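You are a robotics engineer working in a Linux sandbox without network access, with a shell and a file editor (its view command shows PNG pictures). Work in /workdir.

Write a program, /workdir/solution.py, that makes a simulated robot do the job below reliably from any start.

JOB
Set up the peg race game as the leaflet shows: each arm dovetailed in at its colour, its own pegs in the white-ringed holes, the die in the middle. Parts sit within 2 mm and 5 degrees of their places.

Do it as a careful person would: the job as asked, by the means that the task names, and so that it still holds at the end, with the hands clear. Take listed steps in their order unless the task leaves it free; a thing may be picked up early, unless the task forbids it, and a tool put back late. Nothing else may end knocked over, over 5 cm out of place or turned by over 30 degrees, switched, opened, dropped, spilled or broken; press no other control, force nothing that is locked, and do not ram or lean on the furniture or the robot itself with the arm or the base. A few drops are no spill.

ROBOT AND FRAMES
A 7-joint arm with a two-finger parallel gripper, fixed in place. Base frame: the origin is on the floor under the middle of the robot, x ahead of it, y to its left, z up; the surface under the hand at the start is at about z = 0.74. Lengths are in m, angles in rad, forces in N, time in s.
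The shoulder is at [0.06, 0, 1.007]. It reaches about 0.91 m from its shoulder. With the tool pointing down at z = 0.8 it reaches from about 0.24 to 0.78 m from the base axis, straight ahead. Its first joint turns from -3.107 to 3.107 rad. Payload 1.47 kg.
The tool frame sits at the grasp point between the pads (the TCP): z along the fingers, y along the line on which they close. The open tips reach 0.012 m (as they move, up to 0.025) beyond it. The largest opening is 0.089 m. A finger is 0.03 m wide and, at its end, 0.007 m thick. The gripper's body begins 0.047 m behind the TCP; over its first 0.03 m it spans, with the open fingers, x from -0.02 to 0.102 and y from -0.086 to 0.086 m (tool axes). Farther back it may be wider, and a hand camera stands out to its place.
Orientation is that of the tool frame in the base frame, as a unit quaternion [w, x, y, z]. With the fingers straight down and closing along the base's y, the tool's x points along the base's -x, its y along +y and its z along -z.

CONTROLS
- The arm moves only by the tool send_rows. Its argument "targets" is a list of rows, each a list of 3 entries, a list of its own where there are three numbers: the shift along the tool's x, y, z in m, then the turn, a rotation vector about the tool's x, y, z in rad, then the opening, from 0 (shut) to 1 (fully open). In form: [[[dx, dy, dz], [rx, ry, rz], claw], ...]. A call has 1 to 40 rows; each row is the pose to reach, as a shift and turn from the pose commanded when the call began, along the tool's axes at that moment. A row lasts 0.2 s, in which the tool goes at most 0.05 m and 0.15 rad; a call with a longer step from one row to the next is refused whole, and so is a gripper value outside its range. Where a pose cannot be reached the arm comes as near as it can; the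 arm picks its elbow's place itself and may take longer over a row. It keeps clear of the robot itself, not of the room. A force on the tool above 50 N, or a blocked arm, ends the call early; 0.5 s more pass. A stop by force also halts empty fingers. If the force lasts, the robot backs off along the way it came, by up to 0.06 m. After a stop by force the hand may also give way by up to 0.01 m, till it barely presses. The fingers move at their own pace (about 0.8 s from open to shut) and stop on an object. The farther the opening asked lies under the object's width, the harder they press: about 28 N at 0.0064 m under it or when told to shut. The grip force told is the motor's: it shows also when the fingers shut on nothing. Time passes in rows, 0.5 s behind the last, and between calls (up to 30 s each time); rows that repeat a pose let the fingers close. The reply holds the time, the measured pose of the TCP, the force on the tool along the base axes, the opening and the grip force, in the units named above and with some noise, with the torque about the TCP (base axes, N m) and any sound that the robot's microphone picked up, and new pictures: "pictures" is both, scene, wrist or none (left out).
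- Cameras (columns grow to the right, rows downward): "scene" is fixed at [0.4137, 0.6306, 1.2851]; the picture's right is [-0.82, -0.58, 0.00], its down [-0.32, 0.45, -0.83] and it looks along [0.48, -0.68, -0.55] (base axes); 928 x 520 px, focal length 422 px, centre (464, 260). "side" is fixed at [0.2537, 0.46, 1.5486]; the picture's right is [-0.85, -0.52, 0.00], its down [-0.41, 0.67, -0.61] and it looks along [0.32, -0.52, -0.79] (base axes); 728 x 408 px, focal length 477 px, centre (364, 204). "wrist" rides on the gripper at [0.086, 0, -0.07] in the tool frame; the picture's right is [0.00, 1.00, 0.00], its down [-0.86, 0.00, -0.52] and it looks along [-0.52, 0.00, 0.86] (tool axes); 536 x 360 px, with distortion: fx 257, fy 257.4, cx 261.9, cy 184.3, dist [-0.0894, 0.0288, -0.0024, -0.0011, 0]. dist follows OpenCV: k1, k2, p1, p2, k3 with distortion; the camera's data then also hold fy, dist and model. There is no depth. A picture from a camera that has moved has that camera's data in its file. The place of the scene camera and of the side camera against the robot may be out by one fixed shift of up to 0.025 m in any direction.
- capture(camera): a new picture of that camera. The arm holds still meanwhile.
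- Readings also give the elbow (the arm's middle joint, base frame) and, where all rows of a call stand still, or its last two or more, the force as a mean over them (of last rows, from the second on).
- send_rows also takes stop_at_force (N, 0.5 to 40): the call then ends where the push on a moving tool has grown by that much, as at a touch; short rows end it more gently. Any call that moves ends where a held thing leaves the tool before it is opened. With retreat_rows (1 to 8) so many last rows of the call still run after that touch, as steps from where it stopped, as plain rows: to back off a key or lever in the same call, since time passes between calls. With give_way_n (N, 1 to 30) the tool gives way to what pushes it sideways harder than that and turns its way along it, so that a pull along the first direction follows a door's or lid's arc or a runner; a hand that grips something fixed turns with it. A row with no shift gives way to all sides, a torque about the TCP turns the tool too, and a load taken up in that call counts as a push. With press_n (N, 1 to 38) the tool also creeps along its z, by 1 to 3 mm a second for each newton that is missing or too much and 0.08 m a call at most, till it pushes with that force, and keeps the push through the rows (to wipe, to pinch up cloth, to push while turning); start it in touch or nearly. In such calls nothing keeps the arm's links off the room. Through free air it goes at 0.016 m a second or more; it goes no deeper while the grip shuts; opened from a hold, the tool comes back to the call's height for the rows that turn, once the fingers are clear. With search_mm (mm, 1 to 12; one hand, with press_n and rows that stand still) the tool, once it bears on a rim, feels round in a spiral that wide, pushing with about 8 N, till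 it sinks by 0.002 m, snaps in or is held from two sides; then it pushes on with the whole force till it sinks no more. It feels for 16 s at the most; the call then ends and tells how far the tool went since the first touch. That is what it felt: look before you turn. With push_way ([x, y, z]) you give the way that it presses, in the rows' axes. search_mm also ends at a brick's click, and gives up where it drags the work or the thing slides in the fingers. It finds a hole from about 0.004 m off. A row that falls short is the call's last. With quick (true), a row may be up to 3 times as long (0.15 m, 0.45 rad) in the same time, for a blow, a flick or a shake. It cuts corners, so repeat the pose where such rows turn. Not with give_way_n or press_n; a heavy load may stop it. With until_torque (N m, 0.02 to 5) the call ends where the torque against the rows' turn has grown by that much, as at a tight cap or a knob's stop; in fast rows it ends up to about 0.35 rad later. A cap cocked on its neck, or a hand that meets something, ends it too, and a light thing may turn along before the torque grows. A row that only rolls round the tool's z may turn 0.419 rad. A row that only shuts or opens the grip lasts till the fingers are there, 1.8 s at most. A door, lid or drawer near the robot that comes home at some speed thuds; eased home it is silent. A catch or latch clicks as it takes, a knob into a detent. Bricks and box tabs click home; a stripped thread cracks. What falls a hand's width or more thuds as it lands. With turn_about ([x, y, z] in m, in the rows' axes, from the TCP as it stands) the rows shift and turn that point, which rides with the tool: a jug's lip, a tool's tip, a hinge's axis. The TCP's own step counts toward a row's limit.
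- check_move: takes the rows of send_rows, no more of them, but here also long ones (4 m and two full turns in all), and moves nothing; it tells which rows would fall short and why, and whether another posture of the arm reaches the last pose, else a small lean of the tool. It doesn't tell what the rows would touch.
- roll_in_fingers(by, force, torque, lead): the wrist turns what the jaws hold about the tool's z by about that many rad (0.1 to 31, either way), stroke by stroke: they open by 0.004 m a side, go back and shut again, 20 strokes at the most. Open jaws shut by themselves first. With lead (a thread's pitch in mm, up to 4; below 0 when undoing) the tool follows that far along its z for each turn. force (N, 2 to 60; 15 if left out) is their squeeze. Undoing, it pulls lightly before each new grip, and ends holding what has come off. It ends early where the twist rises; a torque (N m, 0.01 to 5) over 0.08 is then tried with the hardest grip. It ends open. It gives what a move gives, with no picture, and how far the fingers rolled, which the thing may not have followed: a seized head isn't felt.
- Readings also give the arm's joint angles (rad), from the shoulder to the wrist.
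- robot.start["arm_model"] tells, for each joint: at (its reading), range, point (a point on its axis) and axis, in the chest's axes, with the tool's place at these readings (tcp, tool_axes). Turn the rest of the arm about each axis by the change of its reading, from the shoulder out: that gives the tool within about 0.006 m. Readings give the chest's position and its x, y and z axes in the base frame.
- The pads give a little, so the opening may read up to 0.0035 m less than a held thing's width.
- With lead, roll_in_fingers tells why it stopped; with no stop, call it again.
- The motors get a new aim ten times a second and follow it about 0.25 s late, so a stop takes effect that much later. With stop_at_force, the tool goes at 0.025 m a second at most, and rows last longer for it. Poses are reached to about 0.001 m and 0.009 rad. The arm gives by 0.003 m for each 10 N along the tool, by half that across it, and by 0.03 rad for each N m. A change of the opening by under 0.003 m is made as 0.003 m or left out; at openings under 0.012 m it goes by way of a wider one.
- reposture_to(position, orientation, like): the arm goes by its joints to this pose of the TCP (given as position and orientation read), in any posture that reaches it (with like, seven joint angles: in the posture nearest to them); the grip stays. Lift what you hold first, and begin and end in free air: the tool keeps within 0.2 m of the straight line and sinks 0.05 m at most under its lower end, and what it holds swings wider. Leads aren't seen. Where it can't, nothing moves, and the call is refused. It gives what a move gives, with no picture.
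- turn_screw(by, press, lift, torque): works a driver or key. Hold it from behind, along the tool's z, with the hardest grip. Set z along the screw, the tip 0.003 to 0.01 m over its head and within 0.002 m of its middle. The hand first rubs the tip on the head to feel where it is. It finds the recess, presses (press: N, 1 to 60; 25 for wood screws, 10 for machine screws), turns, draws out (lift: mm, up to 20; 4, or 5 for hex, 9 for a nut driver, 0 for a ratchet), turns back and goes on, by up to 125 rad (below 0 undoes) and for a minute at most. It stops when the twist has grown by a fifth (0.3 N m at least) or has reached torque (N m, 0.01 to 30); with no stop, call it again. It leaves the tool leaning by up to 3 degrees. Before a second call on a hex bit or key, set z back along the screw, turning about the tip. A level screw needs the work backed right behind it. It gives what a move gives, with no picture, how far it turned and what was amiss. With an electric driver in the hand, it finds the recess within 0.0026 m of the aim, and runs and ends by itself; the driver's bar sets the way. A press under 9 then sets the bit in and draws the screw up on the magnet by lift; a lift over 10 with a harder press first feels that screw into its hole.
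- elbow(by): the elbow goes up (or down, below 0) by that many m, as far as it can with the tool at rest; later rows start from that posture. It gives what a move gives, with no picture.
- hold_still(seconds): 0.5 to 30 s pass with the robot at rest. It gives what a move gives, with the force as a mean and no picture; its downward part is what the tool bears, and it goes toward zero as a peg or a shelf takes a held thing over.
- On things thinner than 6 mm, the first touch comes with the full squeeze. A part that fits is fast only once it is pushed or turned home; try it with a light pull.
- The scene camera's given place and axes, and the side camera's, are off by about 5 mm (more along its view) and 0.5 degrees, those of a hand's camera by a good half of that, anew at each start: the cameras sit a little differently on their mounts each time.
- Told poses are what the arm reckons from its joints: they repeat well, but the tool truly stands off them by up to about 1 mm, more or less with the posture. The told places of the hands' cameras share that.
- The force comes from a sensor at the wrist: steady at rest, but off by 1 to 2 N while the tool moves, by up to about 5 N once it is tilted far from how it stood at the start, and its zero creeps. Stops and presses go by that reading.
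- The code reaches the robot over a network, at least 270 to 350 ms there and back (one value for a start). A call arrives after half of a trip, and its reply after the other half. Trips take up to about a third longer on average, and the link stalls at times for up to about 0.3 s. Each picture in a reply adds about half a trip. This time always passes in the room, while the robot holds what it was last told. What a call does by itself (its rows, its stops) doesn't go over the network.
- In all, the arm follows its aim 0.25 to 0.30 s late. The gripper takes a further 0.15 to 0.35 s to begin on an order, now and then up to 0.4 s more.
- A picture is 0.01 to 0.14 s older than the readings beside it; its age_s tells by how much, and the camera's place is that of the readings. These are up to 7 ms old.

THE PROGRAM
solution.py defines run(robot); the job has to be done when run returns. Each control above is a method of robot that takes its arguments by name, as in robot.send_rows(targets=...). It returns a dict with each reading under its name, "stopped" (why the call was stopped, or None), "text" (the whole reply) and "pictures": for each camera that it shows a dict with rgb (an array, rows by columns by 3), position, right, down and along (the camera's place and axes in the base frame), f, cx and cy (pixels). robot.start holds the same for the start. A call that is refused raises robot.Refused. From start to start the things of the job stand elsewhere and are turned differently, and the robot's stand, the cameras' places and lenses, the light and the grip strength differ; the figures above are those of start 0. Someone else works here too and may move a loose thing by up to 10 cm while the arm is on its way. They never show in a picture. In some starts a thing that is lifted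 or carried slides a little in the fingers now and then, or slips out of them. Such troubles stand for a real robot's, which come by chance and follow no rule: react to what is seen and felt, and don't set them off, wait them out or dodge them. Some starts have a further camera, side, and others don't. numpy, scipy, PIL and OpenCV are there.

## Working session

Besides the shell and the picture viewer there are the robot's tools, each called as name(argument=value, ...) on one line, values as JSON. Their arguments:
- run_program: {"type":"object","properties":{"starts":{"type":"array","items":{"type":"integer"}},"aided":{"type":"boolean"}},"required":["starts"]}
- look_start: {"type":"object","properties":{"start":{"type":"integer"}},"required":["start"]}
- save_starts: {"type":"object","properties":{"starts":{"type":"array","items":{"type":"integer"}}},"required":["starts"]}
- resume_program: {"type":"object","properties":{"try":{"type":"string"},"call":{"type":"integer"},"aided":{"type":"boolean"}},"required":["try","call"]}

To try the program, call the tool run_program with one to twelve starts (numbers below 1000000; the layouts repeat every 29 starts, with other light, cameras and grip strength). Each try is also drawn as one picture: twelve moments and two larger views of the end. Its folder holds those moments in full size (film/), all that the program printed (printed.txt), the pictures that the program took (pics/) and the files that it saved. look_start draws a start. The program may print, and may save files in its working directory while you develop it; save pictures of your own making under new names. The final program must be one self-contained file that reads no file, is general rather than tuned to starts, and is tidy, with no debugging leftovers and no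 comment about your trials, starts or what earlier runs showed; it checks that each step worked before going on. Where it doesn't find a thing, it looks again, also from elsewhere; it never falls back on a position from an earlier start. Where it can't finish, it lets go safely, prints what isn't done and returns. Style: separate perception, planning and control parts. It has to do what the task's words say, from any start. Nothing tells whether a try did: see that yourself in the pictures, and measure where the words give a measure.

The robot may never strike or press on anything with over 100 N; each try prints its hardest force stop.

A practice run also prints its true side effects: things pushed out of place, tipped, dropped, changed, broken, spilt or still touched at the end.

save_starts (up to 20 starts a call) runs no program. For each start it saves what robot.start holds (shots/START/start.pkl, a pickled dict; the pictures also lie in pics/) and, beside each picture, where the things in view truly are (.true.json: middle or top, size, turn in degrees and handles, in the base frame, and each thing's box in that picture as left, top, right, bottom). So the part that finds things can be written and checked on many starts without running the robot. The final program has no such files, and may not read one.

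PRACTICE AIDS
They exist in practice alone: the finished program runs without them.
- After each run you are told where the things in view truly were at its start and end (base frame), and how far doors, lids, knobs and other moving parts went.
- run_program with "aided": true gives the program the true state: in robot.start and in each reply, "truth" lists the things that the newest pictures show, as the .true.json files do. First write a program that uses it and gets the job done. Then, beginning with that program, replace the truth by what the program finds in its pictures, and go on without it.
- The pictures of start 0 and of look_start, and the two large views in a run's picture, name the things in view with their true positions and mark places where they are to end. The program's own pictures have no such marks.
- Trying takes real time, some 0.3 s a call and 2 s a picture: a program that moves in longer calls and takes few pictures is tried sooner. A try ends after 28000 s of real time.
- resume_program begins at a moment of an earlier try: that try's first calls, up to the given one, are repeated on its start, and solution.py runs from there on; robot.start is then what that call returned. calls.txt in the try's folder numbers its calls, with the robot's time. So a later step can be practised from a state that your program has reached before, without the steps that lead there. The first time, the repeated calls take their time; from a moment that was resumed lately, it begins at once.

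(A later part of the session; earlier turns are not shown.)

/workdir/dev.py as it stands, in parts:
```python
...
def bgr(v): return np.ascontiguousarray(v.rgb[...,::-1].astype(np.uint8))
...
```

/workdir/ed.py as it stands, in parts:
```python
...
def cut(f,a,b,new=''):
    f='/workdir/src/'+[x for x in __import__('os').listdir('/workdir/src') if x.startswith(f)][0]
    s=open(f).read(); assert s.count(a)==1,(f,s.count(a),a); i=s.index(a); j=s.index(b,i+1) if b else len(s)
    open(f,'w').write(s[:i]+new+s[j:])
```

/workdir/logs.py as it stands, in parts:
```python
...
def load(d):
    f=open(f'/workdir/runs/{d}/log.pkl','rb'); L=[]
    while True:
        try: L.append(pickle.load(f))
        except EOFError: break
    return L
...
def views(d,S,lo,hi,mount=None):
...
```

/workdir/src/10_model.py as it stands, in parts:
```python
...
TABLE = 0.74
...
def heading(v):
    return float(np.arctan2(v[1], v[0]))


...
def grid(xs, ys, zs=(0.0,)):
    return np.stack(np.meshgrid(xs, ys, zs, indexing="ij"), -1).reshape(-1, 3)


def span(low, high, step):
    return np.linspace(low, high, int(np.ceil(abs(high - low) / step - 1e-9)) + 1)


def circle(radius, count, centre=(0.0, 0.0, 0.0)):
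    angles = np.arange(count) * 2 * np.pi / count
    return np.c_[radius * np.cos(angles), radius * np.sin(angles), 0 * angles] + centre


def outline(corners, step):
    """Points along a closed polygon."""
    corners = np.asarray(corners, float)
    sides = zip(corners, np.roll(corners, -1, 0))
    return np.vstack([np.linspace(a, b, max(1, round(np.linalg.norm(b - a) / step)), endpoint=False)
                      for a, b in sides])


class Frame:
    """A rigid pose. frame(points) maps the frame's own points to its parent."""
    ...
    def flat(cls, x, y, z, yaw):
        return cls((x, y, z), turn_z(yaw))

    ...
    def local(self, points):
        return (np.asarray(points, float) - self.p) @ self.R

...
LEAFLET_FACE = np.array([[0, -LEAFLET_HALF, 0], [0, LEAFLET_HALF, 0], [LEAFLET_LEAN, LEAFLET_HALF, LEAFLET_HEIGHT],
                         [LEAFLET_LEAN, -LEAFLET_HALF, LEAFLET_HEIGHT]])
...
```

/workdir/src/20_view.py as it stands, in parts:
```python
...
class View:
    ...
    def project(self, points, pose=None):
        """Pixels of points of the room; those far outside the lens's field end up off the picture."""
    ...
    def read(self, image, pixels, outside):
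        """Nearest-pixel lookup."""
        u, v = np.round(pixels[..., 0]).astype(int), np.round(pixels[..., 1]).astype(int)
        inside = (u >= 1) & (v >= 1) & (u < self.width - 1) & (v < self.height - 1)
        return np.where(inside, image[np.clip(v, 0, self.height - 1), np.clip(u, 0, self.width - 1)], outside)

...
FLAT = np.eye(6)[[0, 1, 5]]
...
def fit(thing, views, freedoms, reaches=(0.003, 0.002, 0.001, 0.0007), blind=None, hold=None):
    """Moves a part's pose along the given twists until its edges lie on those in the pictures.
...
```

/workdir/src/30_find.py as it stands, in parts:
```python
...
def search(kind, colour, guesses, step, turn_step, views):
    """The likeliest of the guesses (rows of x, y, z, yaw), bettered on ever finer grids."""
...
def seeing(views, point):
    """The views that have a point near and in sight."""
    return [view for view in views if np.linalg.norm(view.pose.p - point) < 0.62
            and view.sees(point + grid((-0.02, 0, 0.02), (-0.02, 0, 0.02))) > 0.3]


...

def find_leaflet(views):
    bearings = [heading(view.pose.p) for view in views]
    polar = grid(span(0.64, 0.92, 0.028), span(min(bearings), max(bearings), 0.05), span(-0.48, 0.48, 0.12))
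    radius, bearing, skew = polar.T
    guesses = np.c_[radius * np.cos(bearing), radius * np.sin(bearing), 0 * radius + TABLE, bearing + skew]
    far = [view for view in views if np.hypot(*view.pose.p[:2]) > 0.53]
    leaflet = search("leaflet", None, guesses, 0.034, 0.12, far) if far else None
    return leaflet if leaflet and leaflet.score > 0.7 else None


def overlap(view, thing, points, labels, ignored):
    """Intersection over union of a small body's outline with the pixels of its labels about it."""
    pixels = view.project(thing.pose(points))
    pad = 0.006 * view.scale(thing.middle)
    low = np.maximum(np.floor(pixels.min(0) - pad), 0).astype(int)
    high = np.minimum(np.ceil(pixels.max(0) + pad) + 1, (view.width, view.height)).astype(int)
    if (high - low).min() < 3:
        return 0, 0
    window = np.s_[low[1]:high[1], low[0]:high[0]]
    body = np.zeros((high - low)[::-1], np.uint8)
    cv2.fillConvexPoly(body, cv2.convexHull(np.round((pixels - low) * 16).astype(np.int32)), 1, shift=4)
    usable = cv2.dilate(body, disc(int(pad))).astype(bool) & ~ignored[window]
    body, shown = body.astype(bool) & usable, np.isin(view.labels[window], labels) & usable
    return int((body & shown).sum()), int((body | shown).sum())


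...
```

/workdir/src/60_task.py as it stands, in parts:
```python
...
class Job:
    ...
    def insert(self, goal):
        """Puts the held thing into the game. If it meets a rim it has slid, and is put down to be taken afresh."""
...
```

```bash
cd /workdir && cat src/50_control.py src/60_task.py
```

```text
# =============================================================================
# Control
# =============================================================================

class Hand:
    """Moves the tool between stances and works the fingers.

    Rows count from the commanded pose, which the robot does not tell, so aim keeps track of it.
    """

    def __init__(self, robot):
        self.robot = robot
        self.reply = robot.start
        self.claw = min(1.0, robot.start["opening"] / FULL_OPEN)
        self.aim = self.measured
        self.stance = Stance.near(self.aim, heading(self.aim.p) - self.joints[6])

    @property
    def measured(self):
        w, x, y, z = self.reply["orientation"]
        return Frame(self.reply["position"], Rotation.from_quat([x, y, z, w]).as_matrix())

    @property
    def joints(self):
        return np.array(self.reply["joint angles"], float)

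    @property
    def opening(self):
        return self.reply["opening"]

    @property
    def width(self):
        """The widest that the fingers will be during the next move."""
        return max(self.opening, self.claw * FULL_OPEN)

    @property
    def tangled(self):
        """The upper arm has twisted round, or the wrist has flipped over."""
        return abs(self.joints[2]) > 1.3 or abs(self.joints[4]) > 2.0 or self.joints[5] < 0

    def _rows(self, path):
        """Shifts and turns from the commanded pose. A turn goes on past half a circle rather than jumping back."""
        rows, last = [], np.zeros(3)
        for stance in path:
            short = Rotation.from_matrix(self.aim.R.T @ stance.R).as_rotvec()
            long = short - 2 * np.pi * unit(short)
            last = short if np.linalg.norm(short - last) <= np.linalg.norm(long - last) else long
            rows.append([self.aim.local(stance.p).tolist(), last.tolist(), float(self.claw)])
        return rows

    def _send(self, path, **options):
        self.reply = self.robot.send_rows(targets=self._rows(path), **options)
        measured = self.measured
        off, turned = path[-1].frame.gap(measured)
        arrived = not self.reply["stopped"] and off < 0.006 and turned < 0.04
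        if arrived:
            drift = 0.25 * (measured.p - path[-1].p) * ("stop_at_force" not in options)
            self.stance, self.aim = path[-1], path[-1].shifted(drift).frame
            return True
        way = [a.blend(b, share) for a, b in zip([self.stance] + path, path) for share in span(0, 1, 0.05)]
        self.stance = min(way, key=lambda stance: np.dot(stance.frame.gap(measured), (1, 0.1)))
        self.aim = self.stance.frame
        off, turned = self.aim.gap(measured)
        if off > 0.003 or turned > 0.03:
            self.stance, self.aim = Stance.near(measured, self.stance.side), measured
        return False

    def lift_elbow(self):
        """On its way round the base the arm lets its elbow drift to one side; this brings it back up."""
        across = np.cross(UP, toward(heading(flange_of(self.stance) - SHOULDER)))
        if abs((np.array(self.reply["elbow"]) - SHOULDER) @ across) > 0.07:
            with suppress(self.robot.Refused):
                before = self.measured
                self.reply = self.robot.elbow(by=0.3)
                trace("elbow", self.joints, (self.measured.p - before.p) * 1000, self.reply["t"])

    def move(self, *goals, speed=0.2, touch=None, look=False):
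        """Goes through the stances on straight lines. Tells whether it got there."""
        path, last = [], self.stance
        for goal in goals:
            rows = max(np.linalg.norm(goal.p - last.p) / (0.2 * speed),
                       np.hypot(goal.side - last.side, goal.lean - last.lean) / 0.135, 1)
            path += [last.blend(goal, share) for share in span(0, 1, 1 / rows)[1:]]
            last = goal
        path += [last] * (2 if look else 0)
        options = {"stop_at_force": touch} if touch else {}
        while path:
            swing = [abs(heading(stance.p) - heading(self.aim.p)) for stance in path[:40]]
            count = next((k for k, stance in enumerate(path[1:40], 1)
                          if self.aim.gap(stance.frame)[1] > 2.4 or swing[k] > 0.8), 40)
            part, path = path[:count], path[count:]
            if max(swing) > 0.15:
                self.lift_elbow()
            if not self._send(part, **options, **({"pictures": "wrist"} if look and not path else {})):
                return False
        return True

    def settle(self, stance, point):
        """Comes down to a stance, and again with a corrected aim till a point of the tool is truly there.

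        The joints move in small steps, so each arrival is off by a different fraction of a millimetre.
        """
        aim = stance
        for _ in range(5):
            if not self.move(aim.raised(0.004), aim, speed=0.04):
                return False
            miss = (self.measured(point) - stance.frame(point)) * (1, 1, 0)
            if np.linalg.norm(miss) < 0.0005:
                break
            aim = aim.shifted(-0.4 * miss)
        return True

    def reaches(self, path):
        """Asks the robot whether it could go along a path from where it is."""
        stride = -(-len(path) // 38)
        try:
            answer = self.robot.check_move(targets=self._rows(path[::-stride][::-1]))
        except self.robot.Refused:
            return True
        return "fall short" not in answer["text"]

    def set_opening(self, opening):
        """The next move takes the fingers to this opening on its way."""
        self.claw = float(np.clip(opening / FULL_OPEN, 0, 1))

    def grip(self, opening):
        self.set_opening(opening)
        self._send([self.stance])
        return self.opening

    def unwind(self, stance):
        """Goes to a stance by the joints, with the elbow up and the wrist straight."""
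        x, y, z, w = Rotation.from_matrix(stance.R).as_quat().tolist()
        like = [heading(stance.p), -0.4, 0.0, 2.5, 0.0, 0.8, -stance.winding]
        try:
            self.reply = self.robot.reposture_to(position=stance.p.tolist(), orientation=[w, x, y, z], like=like)
        except self.robot.Refused:
            return self.move(*arc(self.stance, stance))
        self.stance, self.aim = stance, stance.frame
        if self.aim.gap(self.measured)[0] > 0.004:
            self.stance, self.aim = Stance.near(self.measured, stance.side), self.measured
        return not self.reply["stopped"]


# =============================================================================
# The task
# =============================================================================

SURVEY_STEP = 0.42
DEPTH = {"arm": THICK, "peg": STEM_LENGTH, "die": POCKET_DEPTH}
LEAD = {"hub": (0, 0, -THICK), "arm": (-0.008, 0, -THICK), "peg": (0, 0, 0), "die": (0, 0, -2 * DIE_HALF)}
NUDGES = 0.0012 * np.array([[0, 0, 0], [0, 0, 0], [1, 0, 0], [-1, 0, 0], [0, 1, 0], [0, -1, 0]])


class Setback(Exception):
    """A step did not work, or the table is not as it was last seen."""


def overview(bearing, far=False):
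    return Stance(toward(bearing) * (0.6 if far else 0.42) + UP, bearing, 0.68 if far else 0.18)


class Job:
    def __init__(self, robot):
        self.camera = Camera()
        self.hand = Hand(robot)
        self.scene = None
        self.held = None            # the thing in the fingers, with its pose in the tool frame
        self.fresh = False          # nothing has been touched since the last survey
        self.felt = set()           # places in which a part was felt to be all the way down
        self.tries = Counter()

    # ----- Moving ------------------------------------------------------------

    @property
    def carried(self):
        return [self.held.hull] if self.held else []

    @property
    def room(self):
        return Room(self.scene, without=[self.held.origin] if self.held else [])

    def way_to(self, stance):
        return route(self.room, self.hand.stance, stance, self.hand.width, self.carried)

    def travel(self, stance):
        """A free way to a stance, after straightening the arm out if it could not follow it."""
        way = self.way_to(stance)
        if not (way and self.hand.reaches(way)):
            trace("untangle", bool(way), self.hand.joints)
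            self.rise()
            way = self.way_to(stance)
        if way is None:
            raise Setback("there is no free way")
        return way

    def go(self, *path, **options):
        arrived = self.hand.move(*path, **{"speed": 0.14 if self.held else 0.2, **options})
        self.check_hold()
        if not arrived:
            raise Setback("the arm was held up")

    def feel(self, stance, speed, force):
        """Goes toward a stance till something is touched. Tells whether it was."""
        self.hand.move(stance, speed=speed, touch=force)
        self.check_hold()
        return bool(self.hand.reply["stopped"])

    def check_hold(self):
        if self.held and self.hand.opening < WIDTH[self.held.kind] - 0.006:
            name, self.held = self.held.name, None
            raise Setback(f"the {name} slipped out of the fingers")

    def rise(self):
        """Draws the hand up and in, and gives the arm its easy posture."""
        hand = self.hand
        easy = overview(float(np.clip(heading(hand.stance.p), -1.6, 1.6)))
        if self.scene:
            above = hand.stance.at_height(max(hand.stance.p[2], 0.9))
            above = above.shifted(-toward(heading(above.p)) * max(0.0, np.hypot(*above.p[:2]) - 0.58))
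            hand.move(cruising(hand.stance, hand.opening, self.carried), above)
        hand.unwind(easy.shifted(0.08 * toward(easy.side) - 0.1 * UP) if self.held else easy)
        self.check_hold()

    # ----- Looking -----------------------------------------------------------

    def look(self, *path):
        self.go(*path, look=True)
        view = View(self.hand.reply, self.camera)
        view.screen_by(self.scene and self.scene.leaflet)
        return view

    def look_at(self, point, stance):
        """A close picture of a point, with the hand turned much as it will be in a stance there."""
        return self.look(*self.travel(facing(point, stance.side, min(stance.lean, 0.6), self.carried)))

    def look_around(self, point, nearest=0.2, windings=(-1.2, 0.0, 1.2)):
        """Pictures of a point from as many of the given sides as can be reached."""
        views = []
        for winding in windings:
            stances = [facing(point, heading(point) + winding * share, lean, nearest=nearest)
                       for share, lean in ((1.0, 0.25), (0.6, 0.6), (0.3, 0.9))]
            ways = (self.way_to(stance) for stance in stances if strain(stance) < np.inf)
            way = next((way for way in ways if way and self.hand.reaches(way)), None)
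            if way:
                views.append(self.look(*way))
        return views

    def sweep(self, shift):
        """Pictures of the whole table: a near ring out to the table's ends, and back along a far one."""
        hand, views, bearings = self.hand, [], []

        def visit(stance):
            if hand.move(*arc(hand.stance, stance), look=True) or (hand.unwind(stance) and hand.move(stance, look=True)):
                views.append(View(hand.reply, self.camera))
                if self.camera.table_tint is None:
                    self.camera.table_tint = views[0].tint

        hand.set_opening(0.012)
        self.rise()
        start = heading(hand.stance.p) + shift
        for sign in (-1, 1):
            bearing = start + (sign > 0) * SURVEY_STEP
            while abs(bearing) < 1.9:
                visit(overview(bearing))
                bearings.append(bearing)
                if len(views) > 1 and np.mean(views[-1].labels[:views[-1].height // 2] == BARE) < 0.4:
                    break
                bearing += sign * SURVEY_STEP
        for bearing in sorted(bearings, reverse=True)[1:]:
            visit(overview(bearing + SURVEY_STEP / 2, far=True))
        return views

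    def survey(self):
        """Finds everything anew, with a second round from other places if something is missing."""
        views = self.sweep(0.0)
        self.scene = Scene(views, self.scene and self.scene.leaflet)
        parts = [thing for thing in self.scene.flats if thing.kind != "block"]
        if parts and not self.camera.calibrated:
            middle = min(parts, key=lambda thing: abs(np.hypot(*thing.middle[:2]) - 0.52)).middle
            views += self.look_around(middle, 0.14, (1.9, 0.0, -1.9))
            calibrate(self.camera, parts, views)
            trace("mount", self.camera.mount * 1000, len(views))
            self.scene = Scene(views)
        if self.scene.missing():
            trace("missing", self.scene.missing())
            self.scene = Scene(views + self.sweep(SURVEY_STEP / 2), self.scene.leaflet)
        self.fresh = True
        trace("scene", self.scene)

    def locate(self, thing, view):
        """Finds a thing anew in a close picture. Tells whether it lay much as expected."""
        found = refind(thing, view, self.scene)
        trace("locate", thing.name, found and (found.middle - thing.middle) * 1000, found and found.score)
        as_expected = found is not None
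        if found is None and thing.kind == "peg":
            found = nearest_peg(thing, self.look_around(thing.middle), self.scene)
            trace("inspect", found and (found.lying, found.middle, found.score))
        if found is None:
            raise Setback(f"the {thing.name} is not where it was")
        self.scene.update(thing, found.pose)
        self.check_round(thing.middle, view)
        return as_expected

    def check_round(self, point, view):
        if not self.fresh and self.tries["strangers"] < 4 and self.scene.strangers(view, point):
            self.tries["strangers"] += 1
            raise Setback("something lies where nothing was")

    # ----- Handling ----------------------------------------------------------

    def choose(self, thing, goals, failures):
        """The best move that the arm can follow all the way; after failures, one further down the list."""
        options = moves(self.scene, thing, goals)
        skip = 3 * failures % max(len(options), 1)
        room = Room(self.scene, without=[thing])
        for rank, move in enumerate((options[skip:] + options[:skip])[:18]):
            if self.hand.tangled or rank == 6:
                trace("tangled", rank, self.hand.joints)
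                self.rise()
            take, put = move.grasp.stance(thing.pose), move.grasp.stance(move.goal)
            opening, carried = move.grasp.opening, [move.grasp.tool.local(HULLS[thing.kind])]
            stops = [self.hand.stance, facing(thing.middle, take.side, min(take.lean, 0.6)), take, put]
            legs = [route(room, a, b, opening, carried if a is take else ()) for a, b in zip(stops, stops[1:])]
            if all(legs) and self.hand.reaches(sum(legs, [])):
                trace("move", thing.name, "take", round(take.winding, 1), round(take.lean, 2), "put", round(put.winding, 1), round(put.lean, 2), move.grasp.opening, options.index(move), len(options))
                return move
        trace("no move", thing.name, len(options))
        return None

    def pick(self, thing, grasp):
        """Takes a thing up. Tells whether it did; if it lies otherwise than planned, it is left there."""
        hand = self.hand
        hand.set_opening(grasp.opening)
        if not self.locate(thing, self.look_at(thing.middle, grasp.stance(thing.pose))):
            return False
        stance = grasp.stance(thing.pose, hand.stance.side)
        way = self.travel(stance)
        view = self.look(*way[:-1], stance.raised(min(0.035, way[-2].p[2] - stance.p[2])))
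        self.fresh = False
        if not still_there(thing, view, self.scene):
            trace("GONE", thing.name)
            return False
        self.go(stance, touch=5)
        width = hand.grip(0.0)
        trace("grip", thing.name, width, (hand.measured.p - stance.p) * 1000)
        if abs(width - WIDTH[thing.kind]) > 0.004:
            raise Setback(f"the fingers did not get a good hold of the {thing.name}")
        self.held = Held.of(thing, hand.measured)
        self.go(stance.raised(0.02), speed=0.05)
        return True

    def stance_for(self, goal, side=None):
        """The stance that brings the held thing to a pose."""
        rough = Stance.near(goal @ self.held.pose.inverse, side)
        lead = LEAD[self.held.kind]
        return rough.shifted(goal(lead) - rough.frame(self.held.pose(lead)))

    def sight(self, point, goal):
        """Looks at a point past the held thing, and at how the fingers have that thing."""
        view = self.look_at(point, self.stance_for(goal))
        self.held.refit(view)
        return view

    def release(self, pose):
        thing, self.held = self.held.origin, None
        thing.pose = pose
        self.hand.grip(WIDTH[thing.kind] + RELEASE)
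        self.go(self.hand.stance.raised(0.03), speed=0.08)
        return thing

    def set_down(self, goal, check=True):
        """Puts the held thing on the bare table."""
        if check:
            self.check_round(goal.p, self.sight(goal.p, goal))
        stance = self.stance_for(goal)
        self.go(*self.travel(stance)[:-1], stance.raised(0.016))
        self.feel(stance.raised(-0.004), 0.008, 2.5)
        trace("down", self.held.name, (self.hand.measured.p - stance.p) * 1000, self.hand.reply["contact_force"], self.hand.reply["stopped"] is not None)
        thing = self.release(goal)
        if check:
            self.locate(thing, self.look_at(thing.middle, stance))

    def put_aside(self, check=True):
        """Puts the held thing on a free spot, from where it can be taken afresh."""
        thing = self.held.origin
        spots = placings(self.scene, self.room, thing.kind, self.held.pose.inverse,
                         table_poses(self.scene, thing, thing.lying))
        if not spots:
            raise Setback(f"there is no free spot for the {thing.name}")
        self.set_down(spots[0][1], check)

    def lower_into(self, goal):
        """One try at lowering the held thing into its place. Tells how far short of the bottom it ended."""
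        hand, kind = self.hand, self.held.kind
        lead, depth = self.held.pose(LEAD[kind]), DEPTH[kind]
        seat = self.stance_for(goal, hand.stance.side)
        entry = seat.raised(depth + 0.002)
        self.go(*self.travel(entry)[:-1], entry.raised(0.012))
        if not self.feel(entry, 0.012, 2.5):
            hand.settle(entry, lead)
            trace("entry", (hand.measured(lead) - goal(LEAD[kind])) * 1000)
            self.feel(hand.stance.at_height(seat.p[2] + depth - 0.005), 0.01, 3.5)
            trace("lead-in", (hand.measured(lead) - goal(LEAD[kind])) * 1000, hand.reply["stopped"] is not None)
            if hand.measured.p[2] < seat.p[2] + depth - 0.0018:
                self.feel(hand.stance.at_height(seat.p[2] - 0.003), 0.02, 9 if kind == "arm" else 5)
        trace("seat", (hand.measured(lead) - goal(LEAD[kind])) * 1000, hand.reply["contact_force"], hand.reply["stopped"] is not None)
        return (hand.measured(lead) - goal(LEAD[kind]))[2]

    def insert(self, goal):
        """Puts the held thing into the game. If it meets a rim it has slid, and is put down to be taken afresh."""
        kind = self.held.kind
        receiver = self.scene.receiver(self.held)
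        place = receiver.pose.inverse @ goal
        for nudge in NUDGES if kind == "arm" else NUDGES[:2]:
            if not any(nudge):
                self.locate(receiver, self.sight(receiver.middle, receiver.pose @ place))
            goal = receiver.pose @ place
            short = self.lower_into(goal @ Frame(nudge))
            if short < DEPTH[kind] - 0.004:
                thing = self.release(goal)
                self.examine([thing], [self.look_at(thing.middle, self.hand.stance)])
                if abs(short) < 0.0013 and thing.home:
                    self.felt.add(self.scene.place_of(thing))
                else:
                    self.press(thing, goal)
                return
            self.go(self.hand.stance.raised(0.015), speed=0.04)
            if short > DEPTH[kind] + (0.004 if kind == "arm" else 0.002):
                break
        self.put_aside()

    def press(self, thing, goal):
        """Pushes a part home with a finger's end, and feels how far down it is."""
        hand = self.hand
        thing.pose = goal
        stance = pressing(self.scene, thing)
        if stance:
            hand.set_opening(0.0)
            self.go(*self.travel(stance.raised(DEPTH[thing.kind] + 0.003)))
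            self.feel(stance.raised(-0.004), 0.015, 8)
            short = hand.measured.p[2] - stance.p[2]
            trace("press", thing.name, short * 1000, hand.reply["contact_force"], hand.reply["stopped"] is not None)
            self.go(stance.raised(0.03), speed=0.08)
            thing.home = short < 0.002
            if not thing.home:
                thing.pose = goal.moved(np.r_[short * UP, 0, 0, 0])
        if thing.home:
            self.felt.add(self.scene.place_of(thing))

    def examine(self, things, views):
        """Checks that parts sit in their places, with a closer look at those that the pictures leave in doubt."""
        for thing in things:
            found = seated(thing, views, self.scene)
            if not (found and found.home):
                trace("doubt", thing.name)
                found = seated(thing, self.look_around(thing.middle, 0.16, (-0.7, 0.7)), self.scene)
            trace("examine", thing.name, found and found.home, found and (found.pose.p - thing.pose.p) * 1000, found and found.score)
            if found is None or (thing.home and not found.home):
                raise Setback(f"the {thing.name} is not in its place")
            thing.pose, thing.home = found.pose, found.home

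    def let_go(self):
        """Lays down whatever is still in the fingers, on a free spot if it can, and opens them."""
        hand = self.hand
        with suppress(Setback):
            if self.held:
                self.put_aside(check=False)
        if self.held:
            hand.move(hand.stance.raised(TABLE - lowest(hand.stance, hand.opening, self.carried)), touch=3)
        if hand.claw == 0:
            hand.grip(hand.opening + 0.012)
        self.held = None

    # ----- The leaflet's steps -----------------------------------------------

    def carry(self, thing, goals, purpose):
        """Takes a thing to one of the goals. Tells whether there was a way to try."""
        if self.tries[thing.name, purpose] >= 8 or self.tries["moves"] >= 60:
            return False
        move = self.choose(thing, goals, self.tries[thing.name, purpose])
        if move is None:
            return False
        self.tries.update([(thing.name, purpose), "moves"])
        if self.pick(thing, move.grasp):
            (self.insert if purpose == "fit" else self.set_down)(move.goal)
        if thing.home:
            self.tries[thing.name, purpose] = 0
        return True

    def make_room(self):
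        """Step 1: the hub has to lie where all four arms can go round it."""
        hub = self.scene.hub
        begun = any(thing.home for thing in self.scene.things)
        if begun or site_ratings(self.scene, hub.pose.p[None], np.array([hub.pose.yaw]))[0] > 0:
            return False
        site = best_site(self.scene)
        return bool(site) and self.carry(hub, [site @ Frame(R=turn_z(k * np.pi / 2)) for k in range(4)], "shift")

    def fit_one(self, kind):
        """Steps 2 to 4: one more arm, peg or the die.

        A lying peg is stood up first. What is in the way, or can't be dealt with from where it is,
        goes to a free spot.
        """
        scene = self.scene
        loose = [thing for thing in scene.loose(kind) if scene.places(thing)]
        loose.sort(key=lambda thing: (thing.lying, np.hypot(*thing.middle[:2])))
        for thing in loose:
            if thing.lying:
                if self.carry(thing, table_poses(scene, thing), "stand"):
                    return True
            elif not scene.in_the_way(thing):
                goals = sum(map(spins, scene.places(thing)), []) if kind == "peg" else scene.places(thing)
                if self.carry(thing, goals, "fit"):
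                    return True
        return any(self.carry(other, table_poses(scene, other, other.lying), "shift")
                   for thing in loose for other in scene.in_the_way(thing) or [thing])

    def confirm(self):
        """Looks the game over from close by. Tells whether what was taken for done still is."""
        done = [thing for thing in self.scene.things if thing.home]
        for thing in done:
            if self.scene.place_of(thing) not in self.felt:
                self.press(thing, min(self.scene.places(thing), key=lambda place: sum(place.gap(thing.pose))))
        if not all(thing.home for thing in done):
            return False
        self.hand.set_opening(0.012)
        self.examine(done, self.look_around(self.scene.hub.middle, 0.24))
        return True

    def work(self):
        stale, setbacks = True, 0
        while setbacks < 7:
            try:
                if stale:
                    self.survey()
                    stale = False
                if self.scene.hub is None:
                    raise Setback("the hub is not to be seen")
                if not (self.make_room() or self.fit_one("arm") or self.fit_one("peg") or self.fit_one("die")):
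                    if self.confirm():
                        if not self.scene.undone() or self.tries["rounds"] >= 2:
                            return
                        self.tries["rounds"] += 1
                        stale = True
            except Setback as setback:
                print(f"Looking again: {setback}.")
                trace("SETBACK", setback)
                self.let_go()
                stale, setbacks = True, setbacks + 1


def run(robot):
    job = Job(robot)
    try:
        job.work()
    except robot.Refused as refusal:
        print(f"The robot refused a move: {refusal}")
    job.let_go()
    job.rise()
    undone = job.scene.undone() if job.scene else ["the table could not be surveyed"]
    print("Not done: " + "; ".join(undone) if undone else "The game is set up.")
```

```bash
cd /workdir && cat t_leaf.py t_far.py t_plan.py logs.py ed.py dev.py debug.py build.sh; ls; ls runs | tail -30; nproc
```

```text
from t_plan import *
import re
ims=[];lab=[]
for d in sys.argv[1:]:
    log=open(f'runs/{d}/log.txt').read()
    m=re.search(r'(\d+) mount \[(.*)\]',log); hi=int(m.group(1))
    vs=views(d,S,0,hi,list(map(float,m.group(2).split()))); vs[0].camera.calibrated=True
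    L=find_leaflet(vs)
    T=[t for n,k,kw,r in load(d) for t in r.get('truth',[]) if 'game leaflet' in t['name']]
    near=[v for v in vs if np.linalg.norm(v.pose.p-L.middle)<0.45]
    r=fit(L,near,FLAT,(0.012,0.008,0.005,0.003))
    tr=Frame.flat(*T[0]['centre'][:2],TABLE,np.radians(T[0]['yaw']+90))@Frame((-0.0965,0,0)) if T else L.pose
    print(d,bool(T),len(near),r.count,'%.2f'%r.share,'coarse',tr.local(L.pose.p)[:2]*1000,'%.1f'%np.degrees(L.pose.yaw-tr.yaw),'fit',tr.local(r.pose.p)[:2]*1000,'%.1f'%np.degrees(r.pose.yaw-tr.yaw),flush=True)
from t_plan import *
for d in sys.argv[1:]:
    sc,vs=scene_of(d)
    peg=min([p for p in sc.pegs if sc.leaflet.pose.local(p.middle)[0]>0],key=lambda p:abs(sc.leaflet.pose.local(p.middle)[1])); print(d,peg.middle, sc.leaflet.pose.local(peg.middle))
    room=Room(sc,without=[peg])
    for lean in np.arange(0.4,1.25,0.1):
        row=''
        for w in np.arange(-1.3,0.61,0.1):
            s=stance_with(peg.pose((0,0,0.029)),pad_point(0.0146,round(lean,2),0.013),heading(peg.middle)+w,lean)
            r,b,ro=posture(s)
            f,bd=(s.frame(p) for p in hand_points(0.022))
            ff=(f[:,2]>room.snug[cells(f)]+0.001).all(); fb=(bd[:,2]>room.roomy[cells(bd)]+0.005).all()
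            row+=' %.3f%s'%(r,('ok' if b>0.1 else 'bd') if ff and fb else 'F-'[int(ff)]+'B-'[int(fb)])
        print('%.1f'%lean,row.replace('0.','.'))
from dev import *
from logs import *
import time,sys
def scene_of(d,lo=0,hi=None):
    log=open(f'runs/{d}/log.txt').read().split('\n') if d>'012' else []
    if hi is None: hi=next((int(l.split()[0]) for l in log if ' scene ' in l),999)
    vs=views(d,S,lo,hi); sc=Scene(vs); calibrate(vs[0].camera,[sc.hub]+list(sc.arms.values()),vs); return Scene(vs),vs
if __name__=='__main__':
  for d in sys.argv[1:]:
    sc,vs=scene_of(d)
    site=best_site(sc); print(d,site.p,sc.leaflet.pose.p,sc.leaflet.pose.yaw)
    def plan(t,goals,fitted):
        t0=time.time(); o=moves(sc,t,goals)
        if not o: print('  ',t.name,'NONE',t.lying,'%.1fs'%(time.time()-t0)); return None
        m=o[0]; a,b=m.grasp.stance(t.pose),m.grasp.stance(m.goal)
        if t.lying or a.lean>0.4 or b.lean>0.4: print('  ',t.name,'_'*t.lying,'r %.2f n=%d take w %.1f l %.2f put w %.1f l %.2f r %.2f open %.3f %.1fs'%(np.hypot(*t.middle[:2]),len(o),a.winding,a.lean,b.winding,b.lean,np.hypot(*b.p[:2]),m.grasp.opening,time.time()-t0))
        t.pose=m.goal; t.home=fitted; return m
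    plan(sc.hub,[site@Frame(R=turn_z(k*np.pi/2)) for k in range(4)],False)
    for k in('arm','peg','die'):
        for t in sorted(sc.loose(k),key=lambda t:(t.lying,np.hypot(*t.middle[:2]))):
            if t.lying and not plan(t,table_poses(sc,t),False):
                plan(t,table_poses(sc,t,True),False); plan(t,table_poses(sc,t),False)
            plan(t,sum(map(spins,sc.places(t)),[]) if k=='peg' else sc.places(t),True)
import pickle
def load(d):
    f=open(f'/workdir/runs/{d}/log.pkl','rb'); L=[]
    while True:
        try: L.append(pickle.load(f))
        except EOFError: break
    return L
def survey(d,S):
    L=load(d); cam=S.Camera(); vs=[]
    for n,k,kw,r in L[1:]:
        if r.get('pictures'):
            vs.append(S.View(r,cam))
            if cam.table_tint is None and n>=4: cam.table_tint=vs[-1].tint
    vs=[S.View(r,cam) for n,k,kw,r in L[1:] if r.get('pictures')]
    T={}
    for n,k,kw,r in L:
        for t in r.get('truth',[]): T[(t['name'],tuple(t['centre']))]=t
    return vs,list(T.values())
def views(d,S,lo,hi,mount=None):
    L=load(d); cam=S.Camera()
    if mount is not None: cam.mount=S.np.array(mount)/1000
    P=[(n,r) for n,k,kw,r in L[1:] if r.get('pictures')]
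    cam.table_tint=S.View(P[0][1],cam).tint
    vs=[]
    for n,r in P:
        if lo<=n<=hi: v=S.View(r,cam); v.n=n; v.truth=r.get('truth'); vs.append(v)
    return vs
def sub(f,a,b):
    f='/workdir/src/'+[x for x in __import__('os').listdir('/workdir/src') if x.startswith(f)][0]
    s=open(f).read(); assert s.count(a)==1,(f,s.count(a),a); open(f,'w').write(s.replace(a,b))
def cut(f,a,b,new=''):
    f='/workdir/src/'+[x for x in __import__('os').listdir('/workdir/src') if x.startswith(f)][0]
    s=open(f).read(); assert s.count(a)==1,(f,s.count(a),a); i=s.index(a); j=s.index(b,i+1) if b else len(s)
    open(f,'w').write(s[:i]+new+s[j:])
import glob,pickle,sys
def source(upto='99'):
    return ''.join(open(f).read() for f in sorted(glob.glob('/workdir/src/*.py')) if f.split('/')[-1][:2]<=upto)
import types
S=types.ModuleType('S'); sys.modules['S']=S
exec(compile(source(),'solution','exec'),S.__dict__)
S.trace=lambda *a:None
globals().update({k:v for k,v in S.__dict__.items() if not k.startswith('__')})
from sheet import sheet
np.set_printoptions(suppress=True,linewidth=200,precision=4)
PAL=np.array([(255,0,255),(120,140,140),(60,160,230),(20,40,90),(255,255,255),(0,0,0),(70,70,70),(0,200,0),(255,0,0),(0,0,255),(0,255,255)],np.uint8)
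def bgr(v): return np.ascontiguousarray(v.rgb[...,::-1].astype(np.uint8))
def crop(v,P,half=45,k=5,pts=(),pts2=()):
    c=np.round(v.project(P)).astype(int); im=cv2.copyMakeBorder(bgr(v),half,half,half,half,0)
    c=np.clip(c,0,[v.width-1,v.height-1])
    im=cv2.resize(im[c[1]:c[1]+2*half,c[0]:c[0]+2*half],None,fx=k,fy=k,interpolation=cv2.INTER_CUBIC)
    for q,col in((pts,(0,255,255)),(pts2,(255,0,255))):
        for p in q: cv2.circle(im,tuple(np.round((p-c+half+0.5)*k-0.5).astype(int).tolist()),1,col,-1)
    return im


import pickle
LOG=open('log.txt','w'); REC=None
np.set_printoptions(suppress=True,linewidth=200,precision=2)
def trace(*a):
    def f(x):
        if isinstance(x,Scene): return '; '.join('%s%s%s %.3f,%.3f'%(t.name,'*'*t.home,'_'*t.lying,*t.middle[:2]) for t in x.things)+' MISSING %s'%x.missing()
        return round(float(x),4) if isinstance(x,(float,np.floating)) else x
    print(REC.n,*map(f,a),file=LOG,flush=True)
class Rec:
    def __init__(s,robot): s._r=robot; s.start=robot.start; s.Refused=robot.Refused; s.n=0; s.f=open('log.pkl','wb'); pickle.dump((0,'start',{},robot.start),s.f)
    def __getattr__(s,k):
        def call(**kw):
            try: r=getattr(s._r,k)(**kw)
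            except s.Refused as e:
                trace('REFUSED',k,e); raise
            s.n+=1; pickle.dump((s.n,k,kw,r),s.f); s.f.flush()
            if r.get('stopped') and 'stop_at_force' not in kw: trace('STOP',r['stopped'])
            for key in r:
                if 'sound' in key or 'heard' in key: trace('SOUND',key,r[key])
            return r
        return call
_run=run
def run(robot):
    global REC
    REC=Rec(robot); _run(REC)
#!/bin/sh
cd /workdir && cat src/*.py debug.py > solution.py && python3 -m py_compile solution.py
__pycache__
base.py
base2.py
build.sh
cal4.npy
calls.py
cam.py
debug.py
dev.py
e1.py
e2.py
e3.py
e4.py
ed.py
exp1.py
exp2.py
exp3.py
exp4.py
exp5.py
exp6.py
explib.py
logs.py
m1.py
m2.py
m3.py
m4.py
m5.py
m6.py
m7.py
pics
runs
sheet.py
shots
show.py
solution.py
src
start0
t_cal.py
t_chk.py
t_dbg.py
t_die.py
t_ex.py
t_far.py
t_find.py
t_held.py
t_heldpic.py
t_lab.py
t_leaf.py
t_plan.py
t_post.py
t_scene.py
tab.py
tab.txt
v
006_start0
007_start0
008_start0
010_start31
011_start34
011_start37
011_start38
011_start41
011_start48
012_start0
013_start0
013_start31
013_start34
013_start37
014_start0
014_start34
014_start37
014_start41
015_start59
015_start60
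015_start61
015_start62
015_start63
015_start64
015_start65
015_start67
015_start68
015_start69
015_start71
015_start72
2
```

```bash
cd /workdir && cat > t_leaf.py <<'E'
from t_plan import *
import re
for d in sys.argv[1:]:
    log=open(f'runs/{d}/log.txt').read()
    m=re.search(r'(\d+) mount \[(.*)\]',log); hi=int(m.group(1))
    vs=views(d,S,0,hi,list(map(float,m.group(2).split()))); vs[0].camera.calibrated=True
    L=find_leaflet(vs)
    T=[t for n,k,kw,r in load(d) for t in r.get('truth',[]) if 'game leaflet' in t['name']]
    near=[v for v in vs if np.linalg.norm(v.pose.p-L.middle)<0.5]
    t0=time.time()
    rs=[fit(replace(L,pose=L.pose@Frame((0,s,0))),near,FLAT,(0.012,0.008,0.005,0.003)) for s in span(-0.1,0.1,0.02)]
    r=max(rs,key=lambda r:r.count)
    tr=Frame.flat(*T[0]['centre'][:2],TABLE,np.radians(T[0]['yaw']+90))@Frame((-0.0965,0,0)) if T else L.pose
    print(d,len(near),[x.count for x in rs],'%.2f'%r.share,'coarse',tr.local(L.pose.p)[:2]*1000,'%.1f'%np.degrees(L.pose.yaw-tr.yaw),'fit',tr.local(r.pose.p)[:2]*1000,'%.1f'%np.degrees(r.pose.yaw-tr.yaw),'%.1fs'%(time.time()-t0),flush=True)
E
python3 t_leaf.py $(ls runs | grep -E "^01[45]")
```

```text
014_start0 7 [31, 34, 25, 30, 40, 77, 30, 39, 59, 46, 49] 0.69 coarse [0.8046 1.5197] -0.9 fit [3.3169 0.5662] -0.3 0.5s
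014_start34 6 [33, 34, 35, 34, 70, 70, 39, 38, 40, 45, 35] 0.88 coarse [-0.2593  3.7675] 0.1 fit [ 3.5779 -0.5904] 0.5 0.4s
014_start37 7 [35, 38, 39, 38, 58, 75, 47, 40, 39, 42, 37] 0.88 coarse [-3.5561  0.8302] -0.1 fit [2.4346 0.7863] -0.1 0.5s
014_start41 7 [47, 44, 45, 44, 47, 82, 68, 45, 44, 53, 36] 0.88 coarse [3.0026 1.8596] -0.1 fit [4.3962 0.961 ] 0.2 0.5s
015_start59 7 [31, 33, 34, 34, 70, 70, 40, 38, 44, 48, 33] 0.84 coarse [-0.2234  6.0288] -1.4 fit [2.6153 0.2854] -0.2 0.5s
015_start60 6 [36, 37, 37, 35, 52, 70, 54, 41, 37, 46, 40] 0.93 coarse [-0.5704  0.5239] -0.5 fit [4.2756 0.6775] -0.3 0.4s
015_start61 6 [24, 36, 30, 30, 32, 32, 32, 35, 67, 72, 45] 0.95 coarse [  0.2971 -65.8696] 0.1 fit [2.9456 9.4632] 0.1 0.4s
015_start62 4 [37, 37, 38, 37, 54, 72, 58, 39, 43, 48, 36] 0.86 coarse [-0.4963  2.4496] -0.5 fit [3.1633 0.7809] 0.1 0.2s
015_start63 7 [33, 34, 35, 35, 71, 70, 64, 34, 40, 51, 38] 0.91 coarse [-2.2565 -0.1318] 0.7 fit [ 3.7152 -0.4767] 0.3 0.5s
015_start64 7 [37, 36, 34, 39, 42, 78, 78, 40, 39, 40, 33] 0.92 coarse [-1.043  -6.6905] 0.3 fit [ 3.6362 -0.4721] 0.1 0.5s
015_start65 7 [32, 40, 36, 39, 46, 70, 63, 42, 47, 49, 34] 0.91 coarse [ 1.737  -0.4384] 1.8 fit [3.9623 0.2516] 0.4 0.5s
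015_start67 8 [52, 51, 50, 56, 55, 110, 110, 60, 54, 56, 57] 0.87 coarse [-2.3957 -6.3071] 0.2 fit [ 3.6475 -0.7889] 0.3 0.5s
015_start68 7 [38, 30, 46, 51, 21, 78, 60, 45, 10, 32, 13] 0.69 coarse [1.768  0.3759] 0.0 fit [ 3.5771 -1.4111] 0.3 0.5s
015_start69 7 [33, 39, 37, 38, 58, 78, 61, 49, 44, 51, 34] 0.82 coarse [-0.7466 -2.4699] 0.5 fit [2.7544 0.4087] -0.2 0.5s
015_start71 7 [38, 35, 37, 37, 51, 70, 58, 42, 45, 49, 39] 0.90 coarse [-1.0749  0.1968] -0.0 fit [ 3.8011 -1.1763] 0.0 0.5s
015_start72 7 [34, 34, 40, 44, 53, 81, 48, 49, 50, 56, 46] 0.93 coarse [-1.7799  3.3517] -0.2 fit [ 2.707  -0.1423] -0.2 0.5s
```

```bash
cd /workdir && cat > t_leaf2.py <<'E'
from t_plan import *
import re
d=sys.argv[1]
log=open(f'runs/{d}/log.txt').read()
m=re.search(r'(\d+) mount \[(.*)\]',log); hi=int(m.group(1))
vs=views(d,S,0,hi,list(map(float,m.group(2).split()))); vs[0].camera.calibrated=True
L=find_leaflet(vs)
near=[v for v in vs if np.linalg.norm(v.pose.p-L.middle)<0.5]
rs=[fit(replace(L,pose=L.pose@Frame((0,s,0))),near,FLAT,(0.012,0.008,0.005,0.003)) for s in span(-0.1,0.1,0.02)]
r=max(rs,key=lambda r:r.count)
ims=[]
for v in near:
    im=bgr(v)
    for pose,col in ((L.pose,(0,0,255)),(r.pose,(0,255,0))):
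        for p in v.project(pose(outline(LEAFLET_FACE,0.01))): cv2.circle(im,tuple(np.round(p).astype(int).tolist()),1,col,-1)
    ims.append(im)
while len(ims)%3: ims.append(0*ims[0])
cv2.imwrite('v/a.png',np.vstack([np.hstack(ims[i:i+3]) for i in range(0,len(ims),3)]))
E
python3 t_leaf2.py 015_start61
```

```text
(no output)
```

View /workdir/v/a.png

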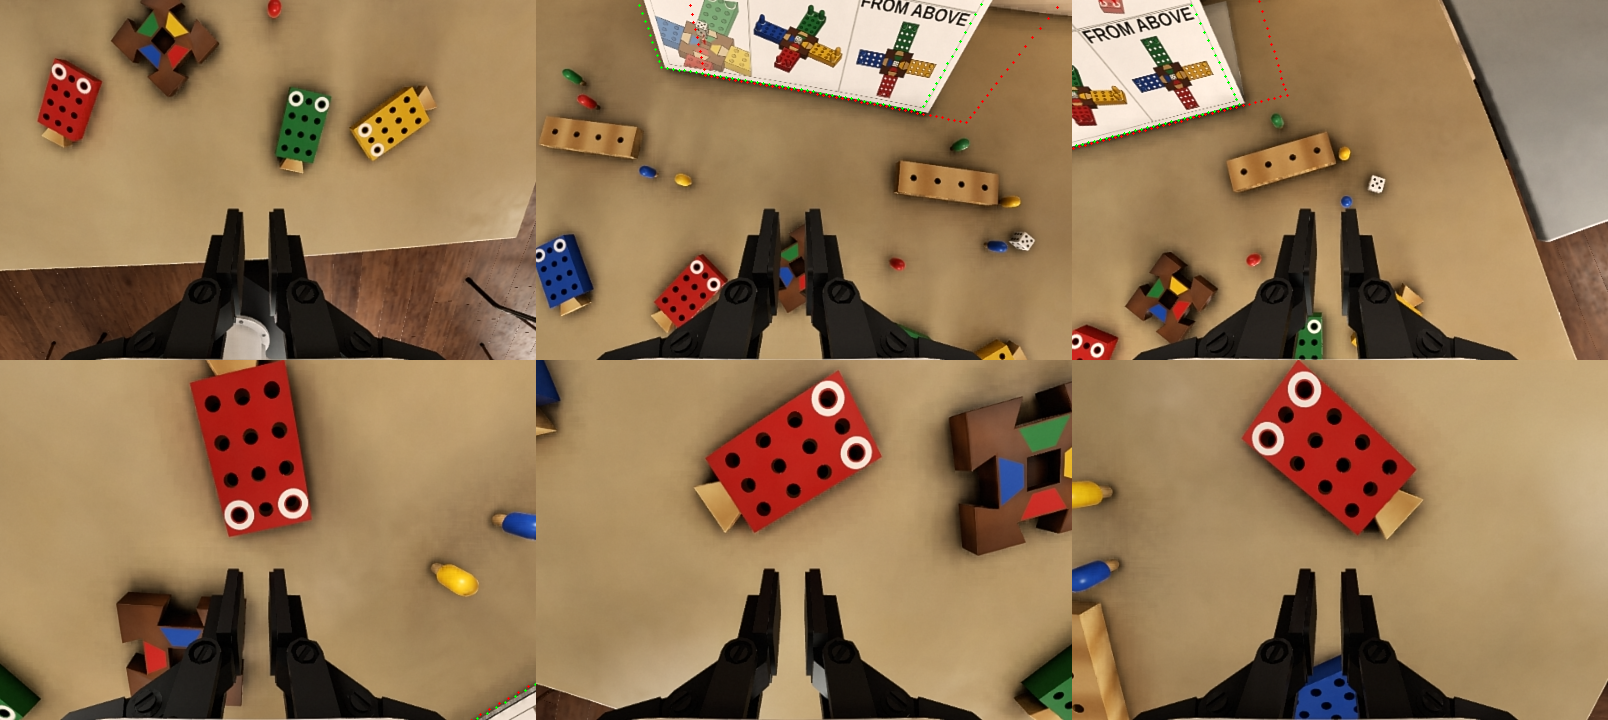

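```bash
cd /workdir && python3 - <<'E'
from ed import *
cut('30','def find_leaflet(views):','def overlap(','''def find_leaflet(views):
    """First the line of its foot, then where it ends along that line, then its very edges."""
    far = [view for view in views if np.hypot(*view.pose.p[:2]) > 0.53]
    if not far:
        return None
    bearings = [heading(view.pose.p) for view in views]
    polar = grid(span(0.64, 0.92, 0.028), span(min(bearings), max(bearings), 0.05), span(-0.48, 0.48, 0.12))
    radius, bearing, skew = polar.T
    guesses = np.c_[radius * np.cos(bearing), radius * np.sin(bearing), 0 * radius + TABLE, bearing + skew]
    pose = search("leaflet", None, guesses, 0.034, 0.12, far).pose
    along = pose(grid((0,), span(-0.2, 0.2, 0.005)))
    leaflet = search("leaflet", None, np.insert(along, 3, pose.yaw, 1), 0.005, 0.02, far)
    if leaflet.score < 0.7:
        return None
    edges = fit(leaflet, seeing(far, leaflet.middle), FLAT, (0.01, 0.007, 0.005, 0.003))
    return replace(leaflet, pose=edges.pose) if edges.count >= 40 else leaflet


''')
E
cat > t_leaf.py <<'E'
from t_plan import *
import re
for d in sys.argv[1:]:
    log=open(f'runs/{d}/log.txt').read()
    m=re.search(r'(\d+) mount \[(.*)\]',log); hi=int(m.group(1))
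    out=d
    for mount in (None,list(map(float,m.group(2).split()))):
        vs=views(d,S,0,hi,mount); vs[0].camera.calibrated=True
        L=find_leaflet(vs)
        T=[t for n,k,kw,r in load(d) for t in r.get('truth',[]) if 'game leaflet' in t['name']]
        tr=Frame.flat(*T[0]['centre'][:2],TABLE,np.radians(T[0]['yaw']+90))@Frame((-0.0965,0,0)) if T else L.pose
        out+=' | %.2f %s %.1f'%(L.score,np.round(tr.local(L.pose.p)[:2]*1000,1),np.degrees(L.pose.yaw-tr.yaw))
    print(out,flush=True)
E
python3 t_leaf.py $(ls runs | grep -E "^01[45]")
```

```text
014_start0 | 0.93 [ 5.5 -1.9] 0.0 | 0.93 [2.4 0.3] -0.2
014_start34 | 0.93 [1.5 1.1] 0.6 | 0.92 [ 3.6 -0.6] 0.5
014_start37 | 0.96 [-1.  -1.8] -0.4 | 0.96 [2.6 0.7] -0.1
014_start41 | 0.95 [2.5 3.2] 0.3 | 0.95 [3.9 0.7] 0.1
015_start59 | 0.93 [4.4 1.3] -0.2 | 0.94 [2.6 0.2] -0.2
015_start60 | 0.95 [0.6 1. ] -0.1 | 0.95 [4.3 0.7] -0.3
015_start61 | 0.96 [4.4 3.4] 0.6 | 0.96 [ 3.7 -0.1] 0.2
015_start62 | 0.95 [-1.7  1.9] 0.1 | 0.95 [2.9 0.6] 0.1
015_start63 | 0.93 [ 4.  -1.2] 0.4 | 0.95 [ 3.3 -0.9] 0.3
015_start64 | 0.96 [ 0.8 -1.8] -0.1 | 0.96 [3.  0.1] 0.0
015_start65 | 0.95 [ 7.7 -0.9] 0.3 | 0.96 [ 3.4 -0.2] 0.4
015_start67 | 0.94 [ 2.  -2.4] 0.2 | 0.94 [ 3.6 -0.8] 0.3
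015_start68 | 0.94 [ 3.1 -2. ] 0.7 | 0.94 [ 2.7 -1.1] 0.4
015_start69 | 0.96 [3.2 1. ] -0.2 | 0.96 [2.8 0.3] -0.3
015_start71 | 0.95 [ 1.  -1.5] 0.0 | 0.95 [ 3.3 -1.5] 0.0
015_start72 | 0.96 [-4.2  1.3] 0.0 | 0.96 [ 2.  -0.7] -0.1
```

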